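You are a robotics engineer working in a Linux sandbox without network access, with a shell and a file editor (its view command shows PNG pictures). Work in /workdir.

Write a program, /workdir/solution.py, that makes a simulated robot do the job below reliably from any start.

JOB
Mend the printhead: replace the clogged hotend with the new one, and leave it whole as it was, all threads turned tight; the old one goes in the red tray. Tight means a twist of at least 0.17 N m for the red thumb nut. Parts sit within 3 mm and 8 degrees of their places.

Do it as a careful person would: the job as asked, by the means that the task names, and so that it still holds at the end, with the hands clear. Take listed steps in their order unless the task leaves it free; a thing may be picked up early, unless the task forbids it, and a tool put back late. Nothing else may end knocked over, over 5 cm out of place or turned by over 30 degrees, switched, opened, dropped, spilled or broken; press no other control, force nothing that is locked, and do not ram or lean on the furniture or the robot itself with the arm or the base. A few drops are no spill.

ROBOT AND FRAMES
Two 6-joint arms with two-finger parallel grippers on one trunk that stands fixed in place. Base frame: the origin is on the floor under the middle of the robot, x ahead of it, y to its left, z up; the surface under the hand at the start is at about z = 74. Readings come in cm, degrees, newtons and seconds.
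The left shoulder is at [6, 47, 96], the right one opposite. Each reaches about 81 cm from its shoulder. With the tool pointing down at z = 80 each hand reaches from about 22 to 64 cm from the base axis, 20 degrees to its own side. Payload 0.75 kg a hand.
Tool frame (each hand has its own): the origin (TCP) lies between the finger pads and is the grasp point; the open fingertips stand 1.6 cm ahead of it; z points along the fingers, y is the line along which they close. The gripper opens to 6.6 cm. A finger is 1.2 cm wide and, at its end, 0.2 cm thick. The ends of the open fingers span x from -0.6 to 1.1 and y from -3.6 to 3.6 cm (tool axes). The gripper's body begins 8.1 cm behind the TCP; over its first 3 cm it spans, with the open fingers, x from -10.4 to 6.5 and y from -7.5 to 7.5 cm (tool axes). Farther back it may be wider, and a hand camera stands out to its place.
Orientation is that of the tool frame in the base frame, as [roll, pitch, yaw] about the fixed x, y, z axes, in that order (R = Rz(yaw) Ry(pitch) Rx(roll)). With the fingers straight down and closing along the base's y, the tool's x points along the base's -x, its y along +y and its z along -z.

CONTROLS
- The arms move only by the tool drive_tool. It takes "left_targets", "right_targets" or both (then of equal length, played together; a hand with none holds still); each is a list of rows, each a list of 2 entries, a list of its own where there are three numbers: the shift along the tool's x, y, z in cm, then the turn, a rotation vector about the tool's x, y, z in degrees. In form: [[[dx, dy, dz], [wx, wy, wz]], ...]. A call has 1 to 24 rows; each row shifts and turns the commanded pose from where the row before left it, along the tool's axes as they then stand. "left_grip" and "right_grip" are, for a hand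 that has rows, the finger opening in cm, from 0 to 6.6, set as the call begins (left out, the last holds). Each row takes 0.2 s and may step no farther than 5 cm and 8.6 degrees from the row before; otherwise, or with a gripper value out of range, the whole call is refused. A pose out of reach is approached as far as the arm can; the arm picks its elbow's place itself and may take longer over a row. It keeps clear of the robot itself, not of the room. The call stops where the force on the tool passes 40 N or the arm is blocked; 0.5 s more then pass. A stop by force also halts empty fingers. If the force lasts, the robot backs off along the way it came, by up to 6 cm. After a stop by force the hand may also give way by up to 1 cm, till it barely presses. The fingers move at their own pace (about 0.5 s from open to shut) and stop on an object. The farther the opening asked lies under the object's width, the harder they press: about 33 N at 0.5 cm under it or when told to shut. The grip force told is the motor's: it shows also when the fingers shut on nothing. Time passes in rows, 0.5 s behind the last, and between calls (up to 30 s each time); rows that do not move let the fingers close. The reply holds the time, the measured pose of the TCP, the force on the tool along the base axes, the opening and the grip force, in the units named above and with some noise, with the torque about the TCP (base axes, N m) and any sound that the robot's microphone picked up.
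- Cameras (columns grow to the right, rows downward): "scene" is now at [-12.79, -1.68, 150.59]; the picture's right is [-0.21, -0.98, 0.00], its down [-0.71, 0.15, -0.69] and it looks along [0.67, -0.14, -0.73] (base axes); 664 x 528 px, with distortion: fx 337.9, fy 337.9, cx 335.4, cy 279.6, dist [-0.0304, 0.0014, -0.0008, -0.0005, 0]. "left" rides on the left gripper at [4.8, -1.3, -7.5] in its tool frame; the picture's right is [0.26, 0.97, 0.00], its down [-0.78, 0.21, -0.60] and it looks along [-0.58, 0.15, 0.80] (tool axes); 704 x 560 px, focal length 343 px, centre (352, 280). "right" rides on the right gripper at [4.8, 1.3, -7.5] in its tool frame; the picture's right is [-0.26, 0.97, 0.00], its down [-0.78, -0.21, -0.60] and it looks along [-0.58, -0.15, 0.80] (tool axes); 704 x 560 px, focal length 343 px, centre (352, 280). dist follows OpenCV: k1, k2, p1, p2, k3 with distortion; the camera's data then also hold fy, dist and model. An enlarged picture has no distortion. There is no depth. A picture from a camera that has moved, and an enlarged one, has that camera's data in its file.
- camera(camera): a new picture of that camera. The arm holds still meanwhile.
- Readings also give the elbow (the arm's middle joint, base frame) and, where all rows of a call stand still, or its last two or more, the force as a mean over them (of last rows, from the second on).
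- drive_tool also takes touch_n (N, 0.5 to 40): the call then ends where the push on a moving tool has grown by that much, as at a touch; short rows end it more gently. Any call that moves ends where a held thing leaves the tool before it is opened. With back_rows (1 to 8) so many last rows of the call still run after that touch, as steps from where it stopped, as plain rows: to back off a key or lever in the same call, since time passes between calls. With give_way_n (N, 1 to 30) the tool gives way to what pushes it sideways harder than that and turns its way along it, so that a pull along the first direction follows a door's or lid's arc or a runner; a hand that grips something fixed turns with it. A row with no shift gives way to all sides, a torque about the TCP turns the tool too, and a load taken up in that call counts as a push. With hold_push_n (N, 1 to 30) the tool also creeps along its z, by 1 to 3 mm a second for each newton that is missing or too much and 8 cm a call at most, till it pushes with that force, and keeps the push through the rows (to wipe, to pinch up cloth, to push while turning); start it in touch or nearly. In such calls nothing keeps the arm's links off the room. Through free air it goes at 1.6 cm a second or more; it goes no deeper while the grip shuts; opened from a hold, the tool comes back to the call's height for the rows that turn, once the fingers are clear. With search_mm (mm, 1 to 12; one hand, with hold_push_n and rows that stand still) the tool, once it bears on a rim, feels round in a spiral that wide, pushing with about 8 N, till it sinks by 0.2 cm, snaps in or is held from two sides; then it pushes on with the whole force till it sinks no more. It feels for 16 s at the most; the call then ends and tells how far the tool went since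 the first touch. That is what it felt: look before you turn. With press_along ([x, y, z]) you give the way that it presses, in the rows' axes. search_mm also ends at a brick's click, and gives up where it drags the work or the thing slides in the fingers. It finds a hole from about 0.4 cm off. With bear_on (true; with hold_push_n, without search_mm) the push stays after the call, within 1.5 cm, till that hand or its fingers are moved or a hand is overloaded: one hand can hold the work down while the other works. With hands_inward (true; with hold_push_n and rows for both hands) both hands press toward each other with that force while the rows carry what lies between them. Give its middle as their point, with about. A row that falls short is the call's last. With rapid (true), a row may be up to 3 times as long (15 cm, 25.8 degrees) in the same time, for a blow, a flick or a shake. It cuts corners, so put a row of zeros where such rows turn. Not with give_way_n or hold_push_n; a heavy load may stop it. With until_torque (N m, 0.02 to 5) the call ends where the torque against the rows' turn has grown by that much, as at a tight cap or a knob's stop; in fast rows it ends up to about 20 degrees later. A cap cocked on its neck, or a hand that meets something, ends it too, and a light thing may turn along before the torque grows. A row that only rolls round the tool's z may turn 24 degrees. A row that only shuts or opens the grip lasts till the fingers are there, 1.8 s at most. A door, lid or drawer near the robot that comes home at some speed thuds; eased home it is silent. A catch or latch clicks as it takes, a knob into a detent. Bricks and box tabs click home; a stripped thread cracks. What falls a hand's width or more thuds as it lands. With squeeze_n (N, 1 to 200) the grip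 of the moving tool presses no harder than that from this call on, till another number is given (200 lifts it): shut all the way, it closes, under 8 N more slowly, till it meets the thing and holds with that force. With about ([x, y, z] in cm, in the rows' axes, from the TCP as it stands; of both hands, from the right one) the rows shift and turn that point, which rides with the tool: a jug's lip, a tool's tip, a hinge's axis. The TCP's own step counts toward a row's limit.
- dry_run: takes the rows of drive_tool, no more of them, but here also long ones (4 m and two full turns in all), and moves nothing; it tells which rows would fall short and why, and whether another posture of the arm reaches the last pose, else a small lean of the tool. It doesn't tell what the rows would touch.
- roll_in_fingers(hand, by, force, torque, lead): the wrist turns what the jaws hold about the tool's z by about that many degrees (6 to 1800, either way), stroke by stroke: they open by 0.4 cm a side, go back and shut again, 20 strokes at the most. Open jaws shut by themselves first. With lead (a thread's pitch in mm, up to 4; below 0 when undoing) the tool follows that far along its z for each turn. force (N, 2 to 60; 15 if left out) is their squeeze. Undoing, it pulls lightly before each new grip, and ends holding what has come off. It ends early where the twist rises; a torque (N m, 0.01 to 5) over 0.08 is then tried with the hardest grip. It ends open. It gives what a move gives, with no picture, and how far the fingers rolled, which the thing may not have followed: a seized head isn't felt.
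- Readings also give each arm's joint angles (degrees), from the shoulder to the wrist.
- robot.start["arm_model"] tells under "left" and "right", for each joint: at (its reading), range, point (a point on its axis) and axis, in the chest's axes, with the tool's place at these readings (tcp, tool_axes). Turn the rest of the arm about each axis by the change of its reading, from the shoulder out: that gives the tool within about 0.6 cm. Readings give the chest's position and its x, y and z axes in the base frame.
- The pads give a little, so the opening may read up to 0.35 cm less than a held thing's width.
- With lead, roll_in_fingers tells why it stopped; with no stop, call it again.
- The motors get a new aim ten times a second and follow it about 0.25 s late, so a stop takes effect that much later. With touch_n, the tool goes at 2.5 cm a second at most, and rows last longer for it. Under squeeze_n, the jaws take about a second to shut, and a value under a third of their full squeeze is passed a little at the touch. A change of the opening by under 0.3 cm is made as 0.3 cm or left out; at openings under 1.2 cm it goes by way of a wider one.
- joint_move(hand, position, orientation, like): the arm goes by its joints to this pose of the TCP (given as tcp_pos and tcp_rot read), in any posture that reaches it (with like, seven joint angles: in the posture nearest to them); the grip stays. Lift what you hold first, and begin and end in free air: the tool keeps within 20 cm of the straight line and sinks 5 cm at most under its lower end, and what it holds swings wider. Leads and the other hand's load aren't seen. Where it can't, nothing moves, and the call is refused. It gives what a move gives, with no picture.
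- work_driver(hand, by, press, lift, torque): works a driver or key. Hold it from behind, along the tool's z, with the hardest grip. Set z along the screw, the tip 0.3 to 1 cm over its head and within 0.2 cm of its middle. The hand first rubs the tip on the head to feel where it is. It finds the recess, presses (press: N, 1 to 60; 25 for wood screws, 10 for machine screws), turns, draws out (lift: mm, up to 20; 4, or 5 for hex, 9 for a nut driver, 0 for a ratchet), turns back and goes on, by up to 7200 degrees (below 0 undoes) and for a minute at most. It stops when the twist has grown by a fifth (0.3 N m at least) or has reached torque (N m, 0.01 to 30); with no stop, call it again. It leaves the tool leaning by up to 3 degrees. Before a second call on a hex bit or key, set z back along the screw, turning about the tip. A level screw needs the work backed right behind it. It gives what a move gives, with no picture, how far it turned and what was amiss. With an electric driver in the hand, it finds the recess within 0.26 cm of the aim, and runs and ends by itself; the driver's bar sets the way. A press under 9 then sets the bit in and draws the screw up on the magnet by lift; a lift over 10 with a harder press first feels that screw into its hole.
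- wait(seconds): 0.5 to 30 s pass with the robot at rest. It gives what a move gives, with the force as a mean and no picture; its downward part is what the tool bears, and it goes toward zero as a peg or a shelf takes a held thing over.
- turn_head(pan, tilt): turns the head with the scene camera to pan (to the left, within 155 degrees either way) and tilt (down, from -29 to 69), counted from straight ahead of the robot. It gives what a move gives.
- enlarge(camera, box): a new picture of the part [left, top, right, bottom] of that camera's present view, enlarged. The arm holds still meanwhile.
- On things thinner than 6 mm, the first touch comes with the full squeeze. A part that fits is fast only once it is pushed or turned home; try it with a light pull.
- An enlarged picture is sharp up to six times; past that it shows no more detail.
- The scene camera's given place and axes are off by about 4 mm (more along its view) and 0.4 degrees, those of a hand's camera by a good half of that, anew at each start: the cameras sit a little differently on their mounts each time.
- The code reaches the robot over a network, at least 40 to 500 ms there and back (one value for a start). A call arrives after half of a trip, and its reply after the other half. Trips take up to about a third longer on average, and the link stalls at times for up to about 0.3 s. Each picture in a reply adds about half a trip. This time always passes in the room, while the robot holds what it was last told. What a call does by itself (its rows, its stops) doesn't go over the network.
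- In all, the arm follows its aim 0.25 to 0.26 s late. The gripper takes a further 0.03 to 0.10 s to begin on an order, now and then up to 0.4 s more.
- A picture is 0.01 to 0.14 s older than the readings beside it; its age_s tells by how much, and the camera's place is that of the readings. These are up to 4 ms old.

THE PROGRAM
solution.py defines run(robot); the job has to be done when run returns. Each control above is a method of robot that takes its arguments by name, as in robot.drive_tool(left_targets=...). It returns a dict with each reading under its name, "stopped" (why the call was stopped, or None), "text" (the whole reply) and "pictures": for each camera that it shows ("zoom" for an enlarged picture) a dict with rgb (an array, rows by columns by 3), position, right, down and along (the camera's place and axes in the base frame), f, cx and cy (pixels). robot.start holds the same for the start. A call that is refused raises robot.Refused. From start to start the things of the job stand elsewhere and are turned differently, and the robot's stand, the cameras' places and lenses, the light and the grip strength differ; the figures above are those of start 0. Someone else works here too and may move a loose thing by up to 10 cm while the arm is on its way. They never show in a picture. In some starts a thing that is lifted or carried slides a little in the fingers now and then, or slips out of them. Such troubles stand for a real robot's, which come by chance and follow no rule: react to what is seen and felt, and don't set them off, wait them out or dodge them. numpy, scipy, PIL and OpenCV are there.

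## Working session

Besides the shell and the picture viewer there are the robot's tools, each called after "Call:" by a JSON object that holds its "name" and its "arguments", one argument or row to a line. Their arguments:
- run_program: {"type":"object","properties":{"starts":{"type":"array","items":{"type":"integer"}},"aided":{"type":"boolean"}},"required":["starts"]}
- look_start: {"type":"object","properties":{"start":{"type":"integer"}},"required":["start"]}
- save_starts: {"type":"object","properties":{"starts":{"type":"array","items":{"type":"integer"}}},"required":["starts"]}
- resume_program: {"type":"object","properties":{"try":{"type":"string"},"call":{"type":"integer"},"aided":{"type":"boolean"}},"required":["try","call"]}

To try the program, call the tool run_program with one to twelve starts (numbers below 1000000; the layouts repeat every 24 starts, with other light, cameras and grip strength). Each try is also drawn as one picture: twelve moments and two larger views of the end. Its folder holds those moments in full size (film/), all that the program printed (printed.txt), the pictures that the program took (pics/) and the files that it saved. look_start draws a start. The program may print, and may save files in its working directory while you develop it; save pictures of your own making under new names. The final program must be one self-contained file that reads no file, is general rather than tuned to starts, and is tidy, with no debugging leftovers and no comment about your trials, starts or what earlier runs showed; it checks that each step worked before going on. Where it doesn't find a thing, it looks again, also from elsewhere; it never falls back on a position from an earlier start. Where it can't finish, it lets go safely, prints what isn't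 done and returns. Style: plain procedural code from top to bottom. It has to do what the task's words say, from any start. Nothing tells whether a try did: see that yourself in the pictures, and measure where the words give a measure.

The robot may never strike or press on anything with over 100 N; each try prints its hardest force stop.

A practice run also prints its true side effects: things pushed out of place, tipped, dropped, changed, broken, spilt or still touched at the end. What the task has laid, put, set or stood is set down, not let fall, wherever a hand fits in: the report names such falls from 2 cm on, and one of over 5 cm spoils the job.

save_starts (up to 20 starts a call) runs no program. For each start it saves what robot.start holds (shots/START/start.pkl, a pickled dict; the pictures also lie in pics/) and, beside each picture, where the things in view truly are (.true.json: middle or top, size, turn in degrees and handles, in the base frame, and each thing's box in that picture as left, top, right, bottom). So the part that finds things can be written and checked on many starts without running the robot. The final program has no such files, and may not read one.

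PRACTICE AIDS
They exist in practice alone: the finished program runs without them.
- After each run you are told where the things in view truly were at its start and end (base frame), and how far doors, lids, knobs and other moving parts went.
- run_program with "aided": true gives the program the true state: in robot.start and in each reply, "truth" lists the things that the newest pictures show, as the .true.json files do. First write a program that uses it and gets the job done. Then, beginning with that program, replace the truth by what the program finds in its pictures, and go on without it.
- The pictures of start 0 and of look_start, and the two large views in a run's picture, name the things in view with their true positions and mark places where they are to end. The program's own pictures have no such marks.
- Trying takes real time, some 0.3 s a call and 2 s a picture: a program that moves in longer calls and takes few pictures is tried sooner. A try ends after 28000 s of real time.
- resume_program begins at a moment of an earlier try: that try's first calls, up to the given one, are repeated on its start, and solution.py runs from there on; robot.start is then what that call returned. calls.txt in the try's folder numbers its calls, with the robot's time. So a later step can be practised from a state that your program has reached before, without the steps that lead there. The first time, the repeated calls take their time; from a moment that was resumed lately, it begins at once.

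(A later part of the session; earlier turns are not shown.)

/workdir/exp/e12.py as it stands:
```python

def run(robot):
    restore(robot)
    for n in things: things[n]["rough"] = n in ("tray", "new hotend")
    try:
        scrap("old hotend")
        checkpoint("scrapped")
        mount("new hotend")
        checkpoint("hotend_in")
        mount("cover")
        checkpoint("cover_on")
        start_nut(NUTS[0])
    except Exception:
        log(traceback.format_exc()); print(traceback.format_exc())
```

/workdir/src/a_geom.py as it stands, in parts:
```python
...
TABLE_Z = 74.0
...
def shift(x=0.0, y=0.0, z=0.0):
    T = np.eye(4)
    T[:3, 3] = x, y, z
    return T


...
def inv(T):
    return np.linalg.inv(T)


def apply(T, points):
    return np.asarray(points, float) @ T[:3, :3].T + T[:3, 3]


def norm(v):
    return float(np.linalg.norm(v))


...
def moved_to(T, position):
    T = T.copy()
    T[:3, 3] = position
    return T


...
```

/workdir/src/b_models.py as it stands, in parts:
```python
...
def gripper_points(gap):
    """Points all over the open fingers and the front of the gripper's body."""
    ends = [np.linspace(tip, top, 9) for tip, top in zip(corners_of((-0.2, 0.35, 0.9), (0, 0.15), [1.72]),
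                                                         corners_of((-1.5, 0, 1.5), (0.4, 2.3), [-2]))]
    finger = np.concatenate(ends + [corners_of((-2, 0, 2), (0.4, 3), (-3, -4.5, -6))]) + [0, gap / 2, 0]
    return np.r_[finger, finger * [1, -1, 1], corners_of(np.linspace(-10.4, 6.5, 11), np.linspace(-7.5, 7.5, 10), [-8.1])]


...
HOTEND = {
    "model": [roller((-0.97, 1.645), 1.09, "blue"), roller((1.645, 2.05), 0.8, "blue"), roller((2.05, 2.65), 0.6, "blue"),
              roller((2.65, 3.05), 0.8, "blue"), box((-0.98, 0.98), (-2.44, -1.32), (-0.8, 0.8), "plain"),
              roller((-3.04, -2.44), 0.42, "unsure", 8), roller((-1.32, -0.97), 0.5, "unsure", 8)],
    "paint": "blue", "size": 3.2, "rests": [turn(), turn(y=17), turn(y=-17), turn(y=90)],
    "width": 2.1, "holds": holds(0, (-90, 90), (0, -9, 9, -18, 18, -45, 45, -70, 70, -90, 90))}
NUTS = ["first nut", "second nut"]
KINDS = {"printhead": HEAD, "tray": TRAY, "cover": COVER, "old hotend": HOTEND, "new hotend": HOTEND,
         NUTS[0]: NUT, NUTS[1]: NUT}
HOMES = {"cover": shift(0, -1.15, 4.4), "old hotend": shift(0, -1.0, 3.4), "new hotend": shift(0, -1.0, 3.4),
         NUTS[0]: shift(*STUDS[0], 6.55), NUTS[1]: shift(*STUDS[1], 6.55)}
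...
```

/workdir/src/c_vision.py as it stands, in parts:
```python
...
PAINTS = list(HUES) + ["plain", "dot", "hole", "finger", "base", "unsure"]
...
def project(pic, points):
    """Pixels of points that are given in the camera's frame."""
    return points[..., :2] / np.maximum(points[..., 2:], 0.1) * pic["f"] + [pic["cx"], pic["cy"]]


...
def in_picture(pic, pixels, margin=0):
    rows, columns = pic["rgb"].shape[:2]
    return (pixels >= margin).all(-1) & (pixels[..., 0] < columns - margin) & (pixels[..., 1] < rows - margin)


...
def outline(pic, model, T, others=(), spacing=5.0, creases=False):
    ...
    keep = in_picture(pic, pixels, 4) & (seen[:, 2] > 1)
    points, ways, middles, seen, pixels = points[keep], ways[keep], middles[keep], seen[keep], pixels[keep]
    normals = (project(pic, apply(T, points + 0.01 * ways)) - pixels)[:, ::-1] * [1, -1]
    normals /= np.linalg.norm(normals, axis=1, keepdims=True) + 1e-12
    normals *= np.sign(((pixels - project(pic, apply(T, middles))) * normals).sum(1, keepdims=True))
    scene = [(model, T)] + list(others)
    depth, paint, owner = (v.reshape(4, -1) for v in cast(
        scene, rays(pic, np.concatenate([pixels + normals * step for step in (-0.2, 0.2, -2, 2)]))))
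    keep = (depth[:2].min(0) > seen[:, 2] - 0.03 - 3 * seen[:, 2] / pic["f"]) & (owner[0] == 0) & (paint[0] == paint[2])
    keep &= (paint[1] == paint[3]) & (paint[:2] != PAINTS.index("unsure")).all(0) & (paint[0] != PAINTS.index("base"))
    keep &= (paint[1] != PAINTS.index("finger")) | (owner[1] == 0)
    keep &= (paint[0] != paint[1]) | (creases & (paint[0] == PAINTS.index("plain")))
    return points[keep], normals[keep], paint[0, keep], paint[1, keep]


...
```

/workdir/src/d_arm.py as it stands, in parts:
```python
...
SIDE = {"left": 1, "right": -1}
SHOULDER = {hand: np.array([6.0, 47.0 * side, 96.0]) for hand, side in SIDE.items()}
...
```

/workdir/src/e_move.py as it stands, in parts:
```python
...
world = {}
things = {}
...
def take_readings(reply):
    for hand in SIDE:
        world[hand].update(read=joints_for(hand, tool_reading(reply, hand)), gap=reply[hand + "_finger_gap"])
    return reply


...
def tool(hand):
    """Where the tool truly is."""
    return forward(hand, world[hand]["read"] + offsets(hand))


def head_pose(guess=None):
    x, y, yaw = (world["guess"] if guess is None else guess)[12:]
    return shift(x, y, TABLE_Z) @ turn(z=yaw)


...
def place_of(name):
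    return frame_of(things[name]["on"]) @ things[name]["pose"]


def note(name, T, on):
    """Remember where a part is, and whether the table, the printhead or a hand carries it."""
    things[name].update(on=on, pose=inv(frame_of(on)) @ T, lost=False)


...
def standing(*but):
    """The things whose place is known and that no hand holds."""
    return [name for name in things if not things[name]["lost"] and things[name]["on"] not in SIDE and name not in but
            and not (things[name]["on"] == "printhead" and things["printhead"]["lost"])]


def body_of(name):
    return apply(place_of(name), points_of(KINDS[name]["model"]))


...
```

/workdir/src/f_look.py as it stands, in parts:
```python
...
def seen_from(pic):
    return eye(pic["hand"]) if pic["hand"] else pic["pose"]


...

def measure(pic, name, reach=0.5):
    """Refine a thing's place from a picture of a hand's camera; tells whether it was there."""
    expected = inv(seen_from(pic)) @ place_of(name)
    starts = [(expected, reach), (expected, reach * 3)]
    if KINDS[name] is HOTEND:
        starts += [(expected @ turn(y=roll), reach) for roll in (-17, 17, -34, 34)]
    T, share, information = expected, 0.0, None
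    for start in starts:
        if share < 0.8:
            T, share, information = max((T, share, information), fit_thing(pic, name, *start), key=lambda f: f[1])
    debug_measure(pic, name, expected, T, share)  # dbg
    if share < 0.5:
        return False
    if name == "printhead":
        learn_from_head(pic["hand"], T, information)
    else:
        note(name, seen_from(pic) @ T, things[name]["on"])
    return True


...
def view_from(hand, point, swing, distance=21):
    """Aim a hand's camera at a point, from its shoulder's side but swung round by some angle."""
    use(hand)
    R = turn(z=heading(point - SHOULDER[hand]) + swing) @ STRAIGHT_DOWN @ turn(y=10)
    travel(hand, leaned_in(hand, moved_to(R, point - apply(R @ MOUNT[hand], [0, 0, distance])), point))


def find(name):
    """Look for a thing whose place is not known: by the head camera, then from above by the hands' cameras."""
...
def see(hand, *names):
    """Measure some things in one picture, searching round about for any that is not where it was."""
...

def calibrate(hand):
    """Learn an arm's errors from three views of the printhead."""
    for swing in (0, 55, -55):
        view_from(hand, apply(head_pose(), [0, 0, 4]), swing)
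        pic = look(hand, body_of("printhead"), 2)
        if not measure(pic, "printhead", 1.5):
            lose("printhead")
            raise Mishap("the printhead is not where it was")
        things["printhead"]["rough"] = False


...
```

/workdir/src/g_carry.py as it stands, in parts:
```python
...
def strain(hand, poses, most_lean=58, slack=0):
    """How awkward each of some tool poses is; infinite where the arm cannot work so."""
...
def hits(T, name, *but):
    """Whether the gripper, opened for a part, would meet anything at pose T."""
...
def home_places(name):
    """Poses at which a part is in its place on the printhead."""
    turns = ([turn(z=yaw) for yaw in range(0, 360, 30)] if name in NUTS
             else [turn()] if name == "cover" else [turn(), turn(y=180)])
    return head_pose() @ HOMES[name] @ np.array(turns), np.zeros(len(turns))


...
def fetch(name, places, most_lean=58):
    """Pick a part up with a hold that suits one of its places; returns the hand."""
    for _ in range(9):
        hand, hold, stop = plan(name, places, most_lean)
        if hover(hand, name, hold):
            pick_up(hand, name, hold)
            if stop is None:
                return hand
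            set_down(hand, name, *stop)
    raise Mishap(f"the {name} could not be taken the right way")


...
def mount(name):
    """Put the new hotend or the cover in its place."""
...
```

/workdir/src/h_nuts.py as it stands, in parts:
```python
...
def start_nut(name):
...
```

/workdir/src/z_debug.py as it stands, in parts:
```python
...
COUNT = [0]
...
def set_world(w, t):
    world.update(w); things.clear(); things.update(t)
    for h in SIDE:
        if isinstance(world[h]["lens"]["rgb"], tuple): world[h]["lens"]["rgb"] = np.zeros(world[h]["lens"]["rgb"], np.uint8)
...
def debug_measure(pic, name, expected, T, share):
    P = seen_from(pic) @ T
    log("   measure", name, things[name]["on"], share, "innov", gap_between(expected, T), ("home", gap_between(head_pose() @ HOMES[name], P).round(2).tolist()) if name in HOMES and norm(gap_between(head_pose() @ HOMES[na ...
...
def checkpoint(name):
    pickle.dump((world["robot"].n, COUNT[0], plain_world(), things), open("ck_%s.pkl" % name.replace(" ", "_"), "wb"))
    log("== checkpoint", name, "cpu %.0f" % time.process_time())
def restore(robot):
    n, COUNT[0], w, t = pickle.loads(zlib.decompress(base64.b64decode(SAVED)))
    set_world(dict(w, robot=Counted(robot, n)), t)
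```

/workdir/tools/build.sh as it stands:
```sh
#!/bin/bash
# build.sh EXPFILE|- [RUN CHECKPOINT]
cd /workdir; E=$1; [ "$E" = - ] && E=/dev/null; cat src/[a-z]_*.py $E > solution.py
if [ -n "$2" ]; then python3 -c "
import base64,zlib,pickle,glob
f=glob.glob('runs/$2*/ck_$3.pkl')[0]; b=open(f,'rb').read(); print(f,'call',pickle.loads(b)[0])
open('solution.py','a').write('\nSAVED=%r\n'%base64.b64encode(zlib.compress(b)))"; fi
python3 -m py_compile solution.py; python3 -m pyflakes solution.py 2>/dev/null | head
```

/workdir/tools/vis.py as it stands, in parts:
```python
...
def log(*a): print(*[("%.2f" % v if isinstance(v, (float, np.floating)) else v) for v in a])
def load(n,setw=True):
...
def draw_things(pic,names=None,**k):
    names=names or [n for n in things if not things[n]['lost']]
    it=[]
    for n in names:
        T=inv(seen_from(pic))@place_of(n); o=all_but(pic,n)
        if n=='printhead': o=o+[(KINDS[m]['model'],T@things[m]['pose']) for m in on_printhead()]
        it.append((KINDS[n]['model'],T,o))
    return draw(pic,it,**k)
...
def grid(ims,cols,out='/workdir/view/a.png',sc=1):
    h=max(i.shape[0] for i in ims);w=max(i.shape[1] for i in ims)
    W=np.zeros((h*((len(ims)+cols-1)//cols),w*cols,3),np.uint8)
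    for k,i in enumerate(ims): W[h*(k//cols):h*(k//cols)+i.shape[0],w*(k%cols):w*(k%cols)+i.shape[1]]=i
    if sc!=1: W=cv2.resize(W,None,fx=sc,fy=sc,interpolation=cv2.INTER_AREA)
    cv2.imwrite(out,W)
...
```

```bash
cd /workdir && cat >> tools/vis.py <<'EOF'
def load_ck(run,name):
    n,c,w,t=pickle.load(open(glob.glob('/workdir/runs/%s*/ck_%s.pkl'%(run,name))[0],'rb')); set_world(w,t)
EOF
cat > /tmp/d.py <<'EOF'
exec(open('/workdir/tools/vis.py').read())
load_ck('015','scrapped'); name='new hotend'
here=place_of(name); print(here, things[name]['rough'])
ch=KINDS[name]['holds']; goals,costs=home_places(name)
low=shift(z=TABLE_Z-body_of(name)[:,2].min())
f=np.maximum(strain('left',here@ch),strain('left',low@here@ch))
for k in np.argsort(f)[:12]:
    print(k,f[k],strain('left',goals@ch[k]),hits(here@ch[k],name),hits(goals[0]@ch[k],name,name))
k=np.argsort(f)[0]
for T,but in ((here@ch[k],()),(goals[0]@ch[k],(name,))):
  points=apply(T,gripper_points(3.1))
  for o in standing(*but):
    local=apply(inv(place_of(o)),points)
    for i,p in enumerate(KINDS[o]['model']):
        d=(local@p['planes'][:,:3].T+p['planes'][:,3]).max(1)
        if d.min()<0.3: print(o,i,p['paint'],d.min(),local[d.argmin()])
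EOF
python3 /tmp/d.py
```

```text
[[-0.02 -0.64  0.77 35.55]
 [ 0.02  0.77  0.64 36.42]
 [-1.    0.03  0.   75.16]
 [ 0.    0.    0.    1.  ]] True
499 0.06156104291056268 [inf inf] False True
498 0.3844369012998895 [inf inf] False True
500 0.6528579584265929 [inf inf] False True
526 0.9840854793240732 [inf inf] False True
527 1.1117795562228063 [inf inf] False True
593 1.474070101366288 [inf inf] False True
525 1.677209770352096 [inf inf] False True
540 1.834869605209497 [inf inf] False True
567 1.9065068351563157 [inf inf] False True
501 2.1414432436000017 [inf inf] False True
566 2.9851520665075855 [inf inf] False True
524 3.226179831157703 [inf inf] False True
printhead 0 base -0.615 [-1.29 -1.85  0.62]
printhead 1 purple -0.25 [-2.69 -2.34  1.5 ]
printhead 9 purple 0.25 [-2.68  0.43  1.5 ]
second nut 0 red 0.2666666666666715 [ 0.05 -1.19  1.42]
```

```bash
cd /workdir && cat > tools/ed.py <<'EOF'
def sub(f,a,b,cnt=1):
    f='/workdir/src/'+f; s=open(f).read(); assert a in s,(f,a); open(f,'w').write(s.replace(a,b,cnt))
def between(f,a,b,new):
    f='/workdir/src/'+f; s=open(f).read(); i=s.index(a); j=s.index(b,i); open(f,'w').write(s[:i]+new+s[j:])
EOF
python3 - <<'EOF'
exec(open('/workdir/tools/ed.py').read())
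sub('f_look.py','def calibrate(hand):','''def nearest_hand(point):
    return min(SIDE, key=lambda hand: norm(point[:2] - SHOULDER[hand][:2]))


def make_sure_of(name):
    """Find a thing if it is lost, and look at it from close by if only the head camera has seen it."""
    if things[name]["lost"]:
        find(name)
    if things[name]["rough"]:
        point = place_of(name)[:3, 3]
        view_from(nearest_hand(point), point, 0, 19 if KINDS[name]["size"] < 5 else 26)
        see(nearest_hand(point), name)


def calibrate(hand):''')
sub('g_carry.py','''    for _ in range(9):
        hand, hold, stop''','''    make_sure_of(name)
    for _ in range(9):
        hand, hold, stop''')
EOF
sed -i 's/^    for n in things.*$//; /scrap(/d; /"scrapped"/d' exp/e12.py
tools/build.sh exp/e12.py 015 scrapped
```

```text
runs/015_start1/ck_scrapped.pkl call 275
```

Call:
{"name": "resume_program", "arguments": {
  "try": "015_start1",
  "call": 275
}}

```text
start 1: the program ran to its end; ended at 496 s after 32 calls; force stops 0; side effects: none; picture: runs/016_start1/film.png
truly, at the start (base frame, cm): printhead middle [38.2, 3.9, 77.1], turned -51.0 degrees; new hotend middle [36.0, 35.4, 75.7], turned 39.0 degrees; fan cover middle [38.1, 3.9, 78.1], turned -51.0 degrees; red thumb nut middle [37.4, 7.2, 80.6], turned -51.0 degrees; red thumb nut middle [41.3, 2.4, 80.6], turned -51.0 degrees; clogged hotend middle [37.5, 3.4, 77.4], turned -51.0 degrees; red tray top [44.9, -19.3, 74.4], turned -56.0 degrees; spares board middle [36.3, 33.9, 75.1], turned -101.0 degrees; red tray middle [44.9, -19.3, 75.2], turned -56.0 degrees
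truly, at the end (base frame, cm): printhead middle [38.3, 4.0, 77.1], turned -51.0 degrees; new hotend middle [37.5, 3.4, 77.4], turned -52.0 degrees; fan cover middle [47.9, 15.4, 76.3], turned -70.0 degrees; red thumb nut middle [31.0, 17.1, 75.1], turned 113.0 degrees; red thumb nut middle [37.1, 16.1, 75.1], turned -55.0 degrees; clogged hotend middle [44.4, -20.1, 75.5], turned -42.0 degrees; red tray top [44.9, -19.3, 74.4], turned -56.0 degrees; red tray middle [44.9, -19.3, 75.2], turned -56.0 degrees; spares board middle [36.3, 33.9, 75.1], turned -101.0 degrees; printhead leaflet middle [73.4, 4.4, 87.3], turned -76.0 degrees; orange t-shirt middle [61.1, -52.2, 77.6], its own corners (two of the hem, then the upper outer ends) [[61.5, -60.1, 74.5], [60.7, -52.9, 74.5], [70.9, -47.3, 74.5], [53.4, -57.7, 74.5]], the middle of its top edge [63.3, -43.8, 74.9], 21% lying open; laundry bin middle [62.0, -52.5, 78.2], turned 0.0 degrees
Traceback (most recent call last):
  File "solution.py", line 1262, in run
    mount("new hotend")
    ~~~~~^^^^^^^^^^^^^^
  File "solution.py", line 1140, in mount
    raise Mishap(f"the {name} does not sit right")
<run_path>.Mishap: the new hotend does not sit right
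```

```bash
cd /workdir && cut -c1-200 runs/016_start1/log.txt | grep -v "guess\|  off \|\[p0" | head -60; cat > tools/ov.py <<'EOF'
exec(open('/workdir/tools/vis.py').read())
# ov.py cols scale run/pNNN... : pictures with the believed things measured and drawn
ims=[]
for n in sys.argv[3:]:
    d,pic=load(n)
    if pic['hand']:
        for name in things:
            if not things[name]['lost'] and in_picture(pic,project(pic,apply(inv(seen_from(pic)),place_of(name)[:3,3]+[0,0,1]))) and (name=='printhead' or norm(place_of(name)[:3,3]-tool(pic['hand'])[:3,3])<12): measure(pic,name)
    im=draw_things(pic,gamma=0.7); cv2.putText(im,n[-4:],(3,24),0,0.9,(0,255,255),2); ims.append(im)
grid(ims,int(sys.argv[1]),sc=float(sys.argv[2]))
EOF
ls runs/016_start1 | grep pkl | tr '\n' ' '; python3 tools/ov.py 2 1 016*/p070 016*/p075 016*/p076 016*/p077 > /dev/null
```

```text
 276  456.9   r 6  pos [ 44.67 -19.9   89.02] spin -7 F [1.7, 0.5, -4.2] Tz 0.08 gap 3.07  
 277  459.4   r 9  pos [ 27.9  -42.18 102.35] spin 13 F [3.5, 1.2, 1.6] Tz -0.02 gap 3.07  
 278  461.7   l 8  pos [30.36 36.29 83.8 ] spin -0 F [-5.2, 1.9, 0.8] Tz 0.05 gap 6.59  
 279  461.7    measure new hotend table 0.87 innov [-0.01  0.01  0.03  0.38 -0.11  0.13] [36.29 35.57 75.53]
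 279  461.7 hold new hotend left 13 0.42 lean 0.94 0.00 [37.99  3.63 77.4 ]
 280  464.7   l 6  pos [36.28 35.25 82.59] spin -32 F [-4.9, 1.9, 1.2] Tz 0.08 gap 6.59  
 281  464.7    measure new hotend table 0.81 innov [ 0.01  0.04  0.01 -0.66  0.64  0.11] [36.27 35.61 75.55]
 282  466.2   l 1 {'left_grip': 3.1} pos [36.6  35.55 79.87] spin -35 F [0.7, -1.0, 2.5] Tz -0.02 gap 4.19  
 283  466.2    measure new hotend table 0.84 innov [-0.04 -0.02 -0.01 -0.36  0.09  0.09] [36.25 35.58 75.54]
 284  467.5   l 1  pos [36.3  35.6  78.91] spin -34 F [1.7, -0.9, 2.8] Tz 0.01 gap 3.10  
 285  469.2   l 5  pos [36.12 35.58 76.63] spin -35 F [0.1, 0.7, 2.9] Tz -0.01 gap 3.10  
 286  470.1   l 1  pos [36.07 35.6  76.65] spin -35 F [-4.6, 0.9, 1.5] Tz 0.00 gap 3.10  
 287  471.0   l 1  pos [36.31 35.55 76.63] spin -34 F [-2.6, 1.7, 2.2] Tz 0.06 gap 3.10  
 288  472.4   l 1 {'squeeze_n': 22, 'left_grip': 0.0} pos [36.4  35.57 76.59] spin -34 F [-4.5, 2.7, 2.0] Tz -0.07 gap 2.05  
 289  473.8   l 3  pos [36.44 35.52 77.61] spin -34 F [-0.2, -0.2, -5.9] Tz -0.02 gap 2.05  
 290  475.7   l 6  pos [36.34 35.7  79.75] spin -34 F [-0.7, 0.3, -6.2] Tz 0.02 gap 2.05  
 291  475.7    measure new hotend left 0.85 innov [ 0.11  0.03 -0.04  0.56 10.59 -0.14] [36.28 35.8  78.67]
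 292  477.6   l 4  pos [36.35 35.75 83.79] spin -34 F [-1.0, 0.1, -5.7] Tz 0.06 gap 2.05  
 293  480.9   l 13  pos [37.27  4.08 83.66] spin -89 F [-4.7, 7.3, 0.3] Tz -0.01 gap 2.05  
 294  480.9    measure printhead printhead 0.94 innov [ 0.05 -0.03  0.08 -0.16 -0.1  -0.2 ] [38.77  4.21 74.08]
 294  480.9    measure new hotend left 0.97 innov [-0.   -0.01  0.   -0.1   1.36  0.02] ('home', [-0.62, -0.16, 5.14, 0.43, 2.44, 0.46])
 294  480.9 == checkpoint over new hotend cpu 2
 295  483.1   l 5  pos [38.    3.5  80.81] spin -90 F [1.8, -1.6, 2.3] Tz -0.03 gap 2.05  
 296  484.2   l 1  pos [37.75  3.83 80.25] spin -90 F [0.4, 0.0, 1.8] Tz 0.03 gap 2.05  
 297  485.1   l 1  pos [37.66  3.93 80.17] spin -90 F [-3.9, 5.6, 0.4] Tz 0.05 gap 2.05  
 298  486.1   l 1  pos [37.72  3.86 80.35] spin -90 F [-5.3, 6.7, 1.4] Tz 0.03 gap 2.05  
 299  487.0   l 1  pos [37.81  3.77 80.51] spin -90 F [-5.6, 6.2, 1.0] Tz -0.03 gap 2.05  
 300  487.0    measure printhead printhead 0.88 innov [ 0.02 -0.04 -0.03 -0.07  0.07 -0.1 ] [38.76  4.24 73.97]
 300  487.0    measure new hotend left 0.89 innov [-0.    0.    0.01  0.34 -0.4   0.18] ('home', [-0.02, 0.01, 2.04, 0.54, -0.25, -0.04])
 301  489.4   l 6  pos [37.63  3.78 79.24] spin -91 F [-4.6, 5.4, 1.6] Tz -0.07 gap 2.05  
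 302  491.1   l 5  pos [37.74  3.69 78.41] spin -91 F [-4.7, 6.0, 7.5] Tz 0.01 gap 2.05  
 303  491.1    measure printhead printhead 0.88 innov [-0.04 -0.01  0.02 -0.09  0.24 -0.17] [38.76  4.28 74.02]
 303  491.1    measure new hotend left 0.78 innov [ 0.06 -0.12 -0.14  0.08  0.06 -0.25] ('home', [0.05, -0.19, -0.22, -0.06, 0.25, -0.24])
 304  492.6   l 1  pos [37.76  3.7  78.46] spin -91 F [-3.3, 5.3, -1.6] Tz -0.05 gap 2.05  
 305  493.8   l 1 {'left_grip': 3.1} pos [37.77  3.71 78.47] spin -91 F [-1.2, 1.5, -0.2] Tz 0.03 gap 3.14  
 306  495.5   l 5  pos [37.75  3.8  81.79] spin -91 F [0.5, 0.0, -5.8] Tz -0.04 gap 3.14  
 307  495.5    measure printhead printhead 0.89 innov [ 0.03  0.06  0.01 -0.01 -0.18  0.18] [38.88  4.26 74.01]
 307  495.5    measure new hotend printhead 0.68 innov [ 0.05 -0.08 -0.28  0.7  -1.61 -0.69] ('home', [0.07, -0.25, -0.42, 0.62, -1.07, -0.93])
 307  495.5 Traceback (most recent call last):
  File "solution.py", line 1262, in run
    mount("new hotend")
    ~~~~~^^^^^^^^^^^^^^
  File "solution.py", line 1140, in mount
    raise Mishap(f"the {name} does not sit right")
<run_path>.Mishap: the new hotend does not sit right

ck_over_new_hotend.pkl p069.pkl p070.pkl p071.pkl p072.pkl p073.pkl p074.pkl p075.pkl p076.pkl Traceback (most recent call last):
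  File "/workdir/tools/ov.py", line 5, in <module>
    d,pic=load(n)
          ~~~~^^^
  File "<string>", line 5, in load
IndexError: list index out of range
```

View /workdir/view/a.png

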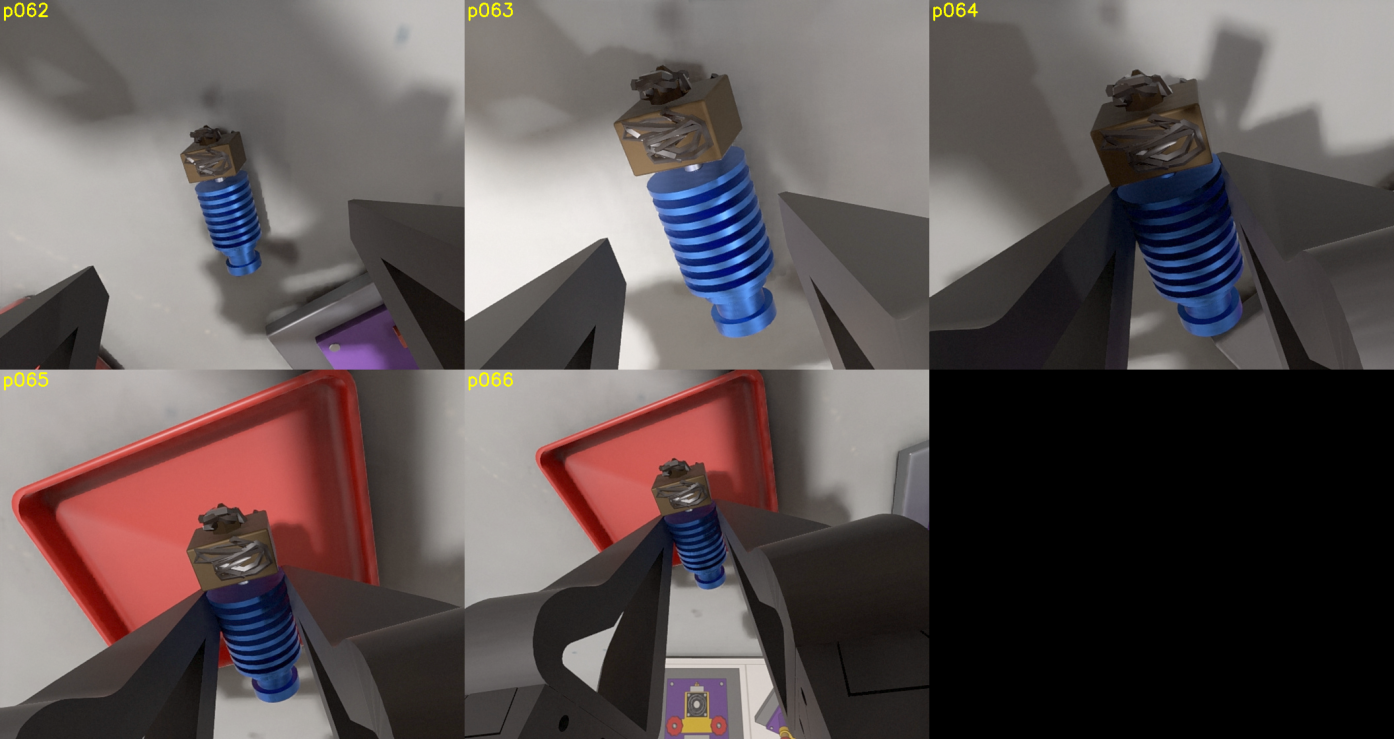

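```bash
cd /workdir && python3 tools/ov.py 2 1 016*/p071 016*/p074 016*/p075 016*/p076 > /dev/null
```

```text
(no output)
```

View /workdir/view/a.png

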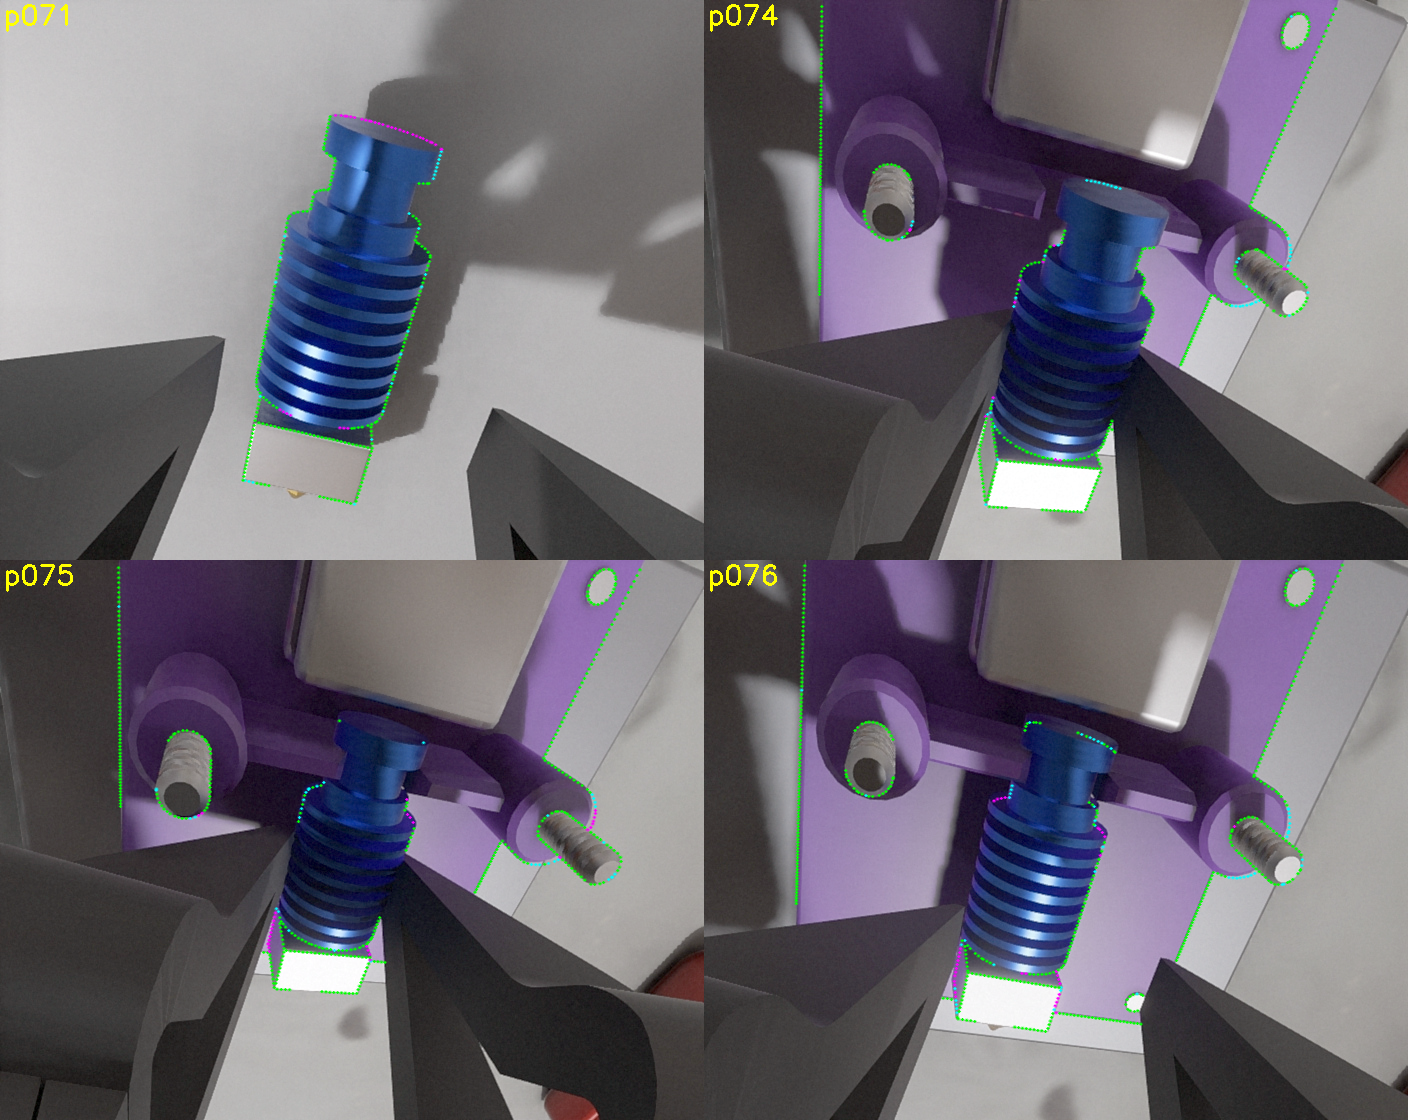

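```bash
cd /workdir && python3 - <<'EOF'
exec(open('/workdir/tools/ed.py').read())
between('c_vision.py','''    keep &= (paint[1] == paint[3]) &''','''    keep &= (paint[0] != paint[1]) |''','''    keep &= (paint[1] == paint[3]) & ~np.isin(paint[0], [PAINTS.index("unsure"), PAINTS.index("base")])
    keep &= (paint[1] != PAINTS.index("unsure")) | ((owner[1] > 0) & (depth[1] > seen[:, 2]))
    keep &= (paint[1] != PAINTS.index("finger")) | (owner[1] == 0)
''')
EOF
python3 tools/ov.py 2 1 016*/p073 016*/p074 016*/p075 016*/p076 | grep hotend
```

```text
   measure new hotend left 0.97 innov [-0.01 -0.    0.01  0.02  1.36  0.05] ('home', [-0.62, -0.16, 5.15, 0.56, 2.44, 0.49])
   measure new hotend left 0.90 innov [-0.    0.01  0.01  0.36 -0.43  0.15] ('home', [-0.02, 0.02, 2.05, 0.56, -0.27, -0.08])
   measure new hotend left 0.78 innov [ 0.06 -0.11 -0.14  0.18  0.08 -0.26] ('home', [0.05, -0.19, -0.21, 0.04, 0.27, -0.24])
   measure new hotend printhead 0.72 innov [ 0.03 -0.04 -0.21  0.77 -0.52 -0.84] ('home', [0.04, -0.21, -0.35, 0.69, 0.02, -1.08])
```

View /workdir/view/a.png

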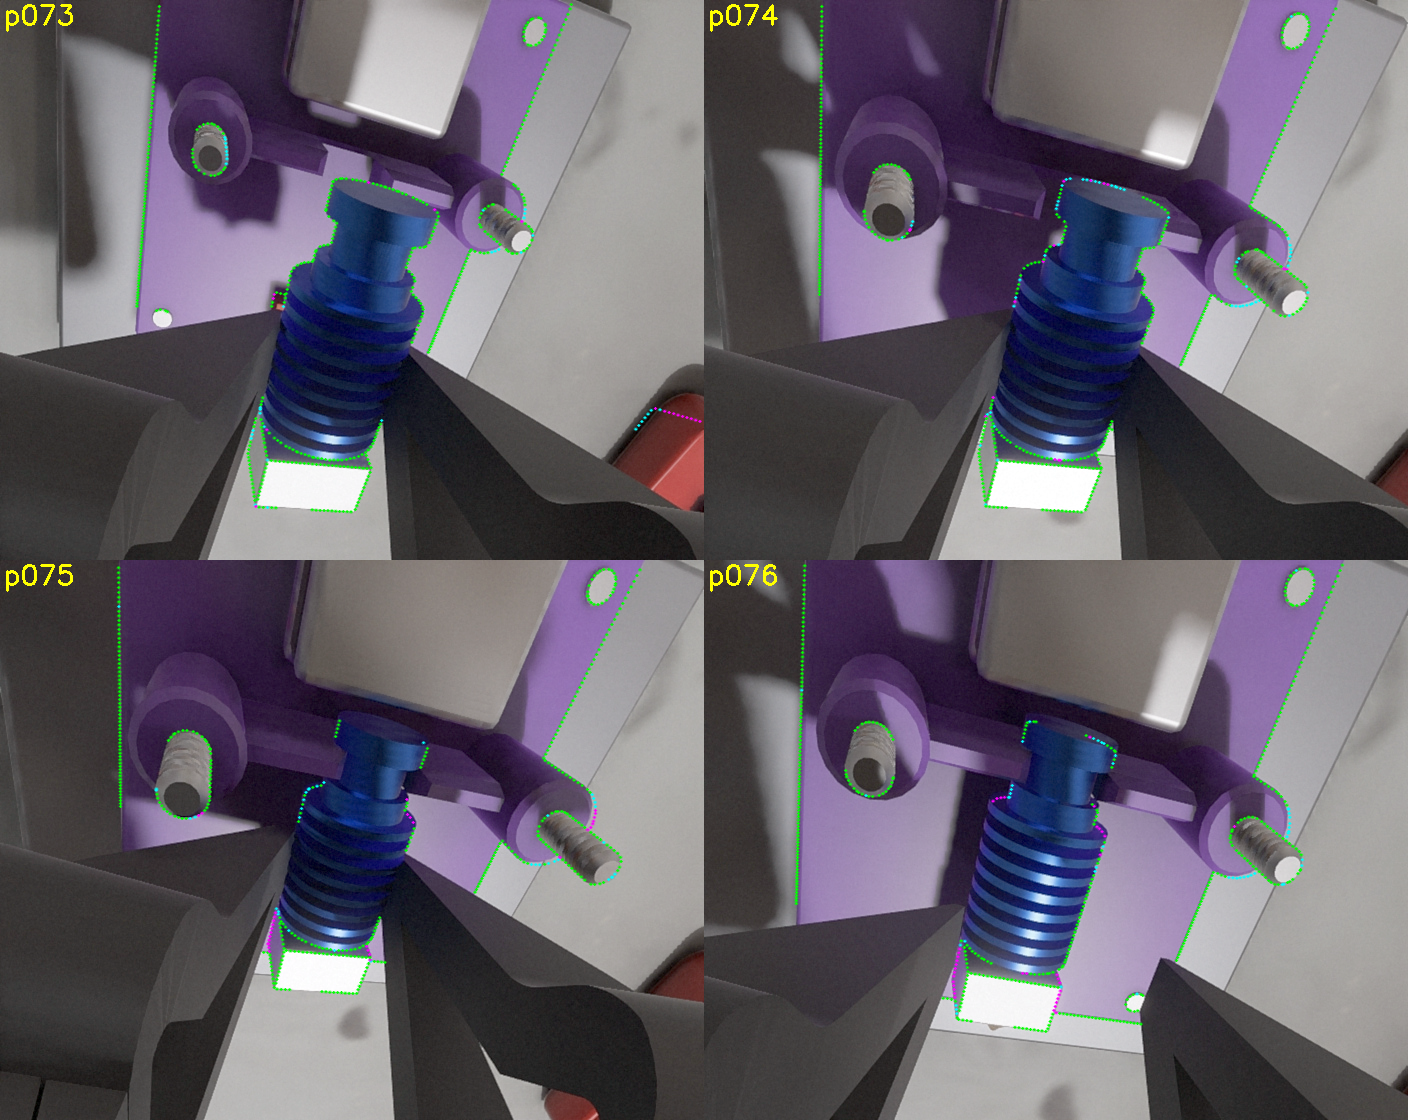

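```bash
cd /workdir && python3 - <<'EOF'
exec(open('/workdir/tools/ed.py').read())
sub('c_vision.py','keep = (depth[:2].min(0) > seen','keep = (depth[1] > seen')
sub('f_look.py','starts = [(expected, reach), (expected, reach * 3)]','starts = [(expected, reach * factor) for factor in (0.3, 1, 3)]')
EOF
python3 tools/ov.py 2 1 016*/p073 016*/p074 016*/p075 016*/p076 | grep measure
```

```text
   measure printhead printhead 0.94 innov [ 0.05 -0.03  0.08 -0.16 -0.08 -0.2 ] [38.77  4.21 74.08]
   measure new hotend left 0.97 innov [-0.01 -0.    0.01  0.03  1.35  0.05] ('home', [-0.63, -0.16, 5.15, 0.57, 2.42, 0.5])
   measure printhead printhead 0.89 innov [ 0.02 -0.04 -0.02 -0.08  0.06 -0.1 ] [38.76  4.24 73.98]
   measure new hotend left 0.88 innov [-0.    0.01  0.01  0.31 -0.38  0.13] ('home', [-0.02, 0.02, 2.04, 0.51, -0.24, -0.08])
   measure printhead printhead 0.89 innov [-0.04 -0.01  0.02 -0.08  0.16 -0.15] [38.76  4.28 74.02]
   measure new hotend left 0.78 innov [ 0.06 -0.11 -0.14  0.1   0.37 -0.31] ('home', [0.05, -0.19, -0.21, -0.04, 0.6, -0.3])
   measure printhead printhead 0.88 innov [ 0.03  0.06  0.01 -0.01 -0.19  0.18] [38.88  4.26 74.01]
   measure new hotend printhead 0.71 innov [ 0.03 -0.04 -0.2   0.95 -0.84 -0.71] ('home', [0.04, -0.2, -0.34, 0.87, -0.3, -0.95])
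```

View /workdir/view/a.png

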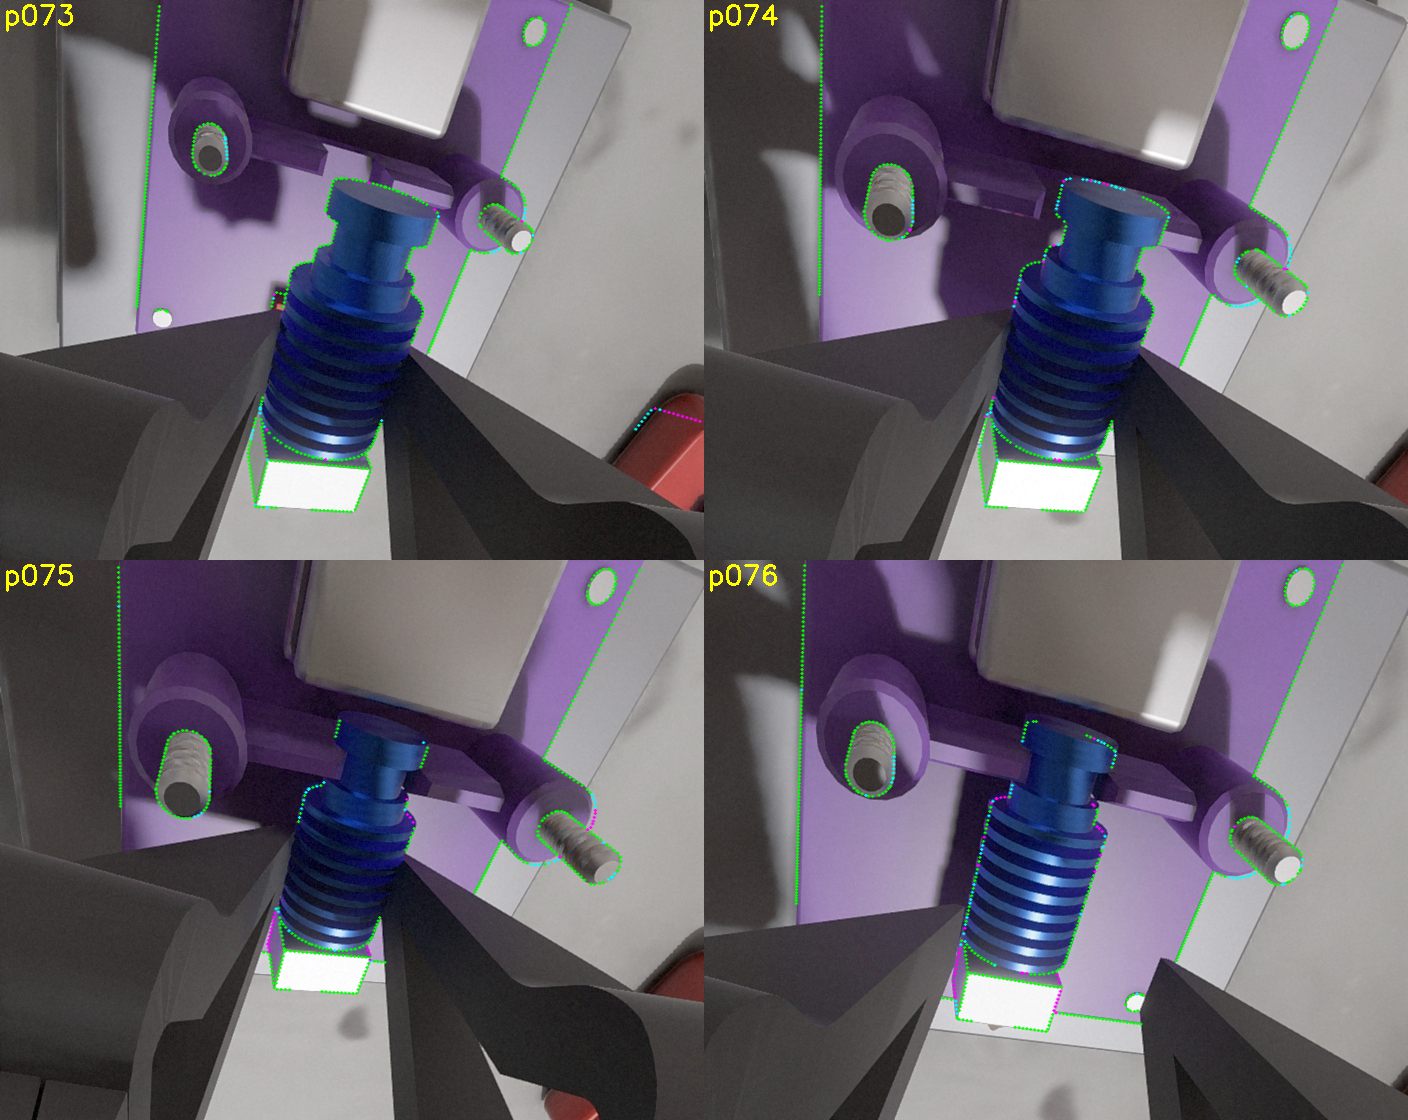

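```bash
cd /workdir && python3 - <<'EOF'
exec(open('/workdir/tools/ed.py').read())
sub('f_look.py','''    debug_measure(pic, name, expected, T, share)  # dbg
''','''    if KINDS[name] is HOTEND and things[name]["on"] == "printhead":
        T = with_depth_of(T, inv(seen_from(pic)) @ head_pose() @ HOMES[name], 0.15)
    elif KINDS[name] is HOTEND and things[name]["on"] in SIDE:
        T = with_depth_of(T, expected, 0.05)
    debug_measure(pic, name, expected, T, share)  # dbg
''')
sub('f_look.py','def measure(','''def with_depth_of(T, known, within):
    """A shiny part's distance is measured poorly: keep the known one if the part has not moved across the view."""
    sight = T[:3, 3] / norm(T[:3, 3])
    slid = sight * (known[:3, 3] @ sight)
    return moved_to(T, slid) if norm(slid - known[:3, 3]) < within and norm(slid - T[:3, 3]) < 0.6 else T


def measure(''')
EOF
python3 tools/ov.py 2 1 016*/p073 016*/p074 016*/p075 016*/p076 | grep hotend
cat > exp/e13.py <<'EOF'

def run(robot):
    restore(robot)
    try:
        note("new hotend", head_pose() @ HOMES["new hotend"], "printhead")
        world["robot"].n = 307; COUNT[0] = 80
        r = take_readings(world["robot"].wait(seconds=0.5))
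        world["left"]["aim"] = world["left"]["read"] - world["left"]["bias"]; world["left"]["adrift"] = True
        checkpoint("hotend_in")
        mount("cover")
        checkpoint("cover_on")
        start_nut(NUTS[0])
    except Exception:
        log(traceback.format_exc()); print(traceback.format_exc())
EOF
tools/build.sh exp/e13.py 016 over_new_hotend
```

```text
   measure new hotend left 0.97 innov [-0.   -0.01  0.    0.03  1.35  0.05] ('home', [-0.62, -0.16, 5.14, 0.57, 2.42, 0.5])
   measure new hotend left 0.88 innov [-0.   -0.    0.    0.31 -0.38  0.13] ('home', [-0.02, 0.01, 2.03, 0.51, -0.24, -0.08])
   measure new hotend left 0.78 innov [ 0.   -0.03  0.02  0.1   0.37 -0.31] ('home', [-0.01, -0.1, -0.06, -0.04, 0.6, -0.3])
   measure new hotend printhead 0.71 innov [-0.07  0.1   0.15  0.95 -0.84 -0.71] ('home', [-0.05, -0.06, 0.01, 0.87, -0.3, -0.95])
runs/016_start1/ck_over_new_hotend.pkl call 294
```

Call:
{"name": "resume_program", "arguments": {
  "try": "016_start1",
  "call": 307
}}

```text
start 1: the program ran to its end; ended at 575 s after 64 calls; force stops 0; side effects: head nut0 is still touched; picture: runs/017_start1/film.png
truly, at the start (base frame, cm): printhead middle [38.2, 3.9, 77.1], turned -51.0 degrees; new hotend middle [36.0, 35.4, 75.7], turned 39.0 degrees; fan cover middle [38.1, 3.9, 78.1], turned -51.0 degrees; red thumb nut middle [37.4, 7.2, 80.6], turned -51.0 degrees; red thumb nut middle [41.3, 2.4, 80.6], turned -51.0 degrees; clogged hotend middle [37.5, 3.4, 77.4], turned -51.0 degrees; red tray top [44.9, -19.3, 74.4], turned -56.0 degrees; spares board middle [36.3, 33.9, 75.1], turned -101.0 degrees; red tray middle [44.9, -19.3, 75.2], turned -56.0 degrees
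truly, at the end (base frame, cm): printhead middle [38.3, 4.0, 77.1], turned -51.0 degrees; new hotend middle [37.5, 3.4, 77.4], turned -52.0 degrees; fan cover middle [38.2, 3.9, 78.1], turned -51.0 degrees; red thumb nut middle [37.4, 7.3, 81.1], turned -40.0 degrees; red thumb nut middle [37.1, 16.1, 75.1], turned -55.0 degrees; clogged hotend middle [44.4, -20.1, 75.5], turned -42.0 degrees; red tray top [44.9, -19.3, 74.4], turned -56.0 degrees; spares board middle [36.3, 33.9, 75.1], turned -101.0 degrees; red tray middle [44.9, -19.3, 75.2], turned -56.0 degrees; printhead leaflet middle [73.4, 4.4, 87.3], turned -76.0 degrees; orange t-shirt middle [61.1, -52.2, 77.6], its own corners (two of the hem, then the upper outer ends) [[61.5, -60.1, 74.5], [60.7, -52.9, 74.5], [70.9, -47.3, 74.5], [53.4, -57.7, 74.5]], the middle of its top edge [63.3, -43.8, 74.9], 21% lying open; laundry bin middle [62.0, -52.5, 78.2], turned 0.0 degrees
```

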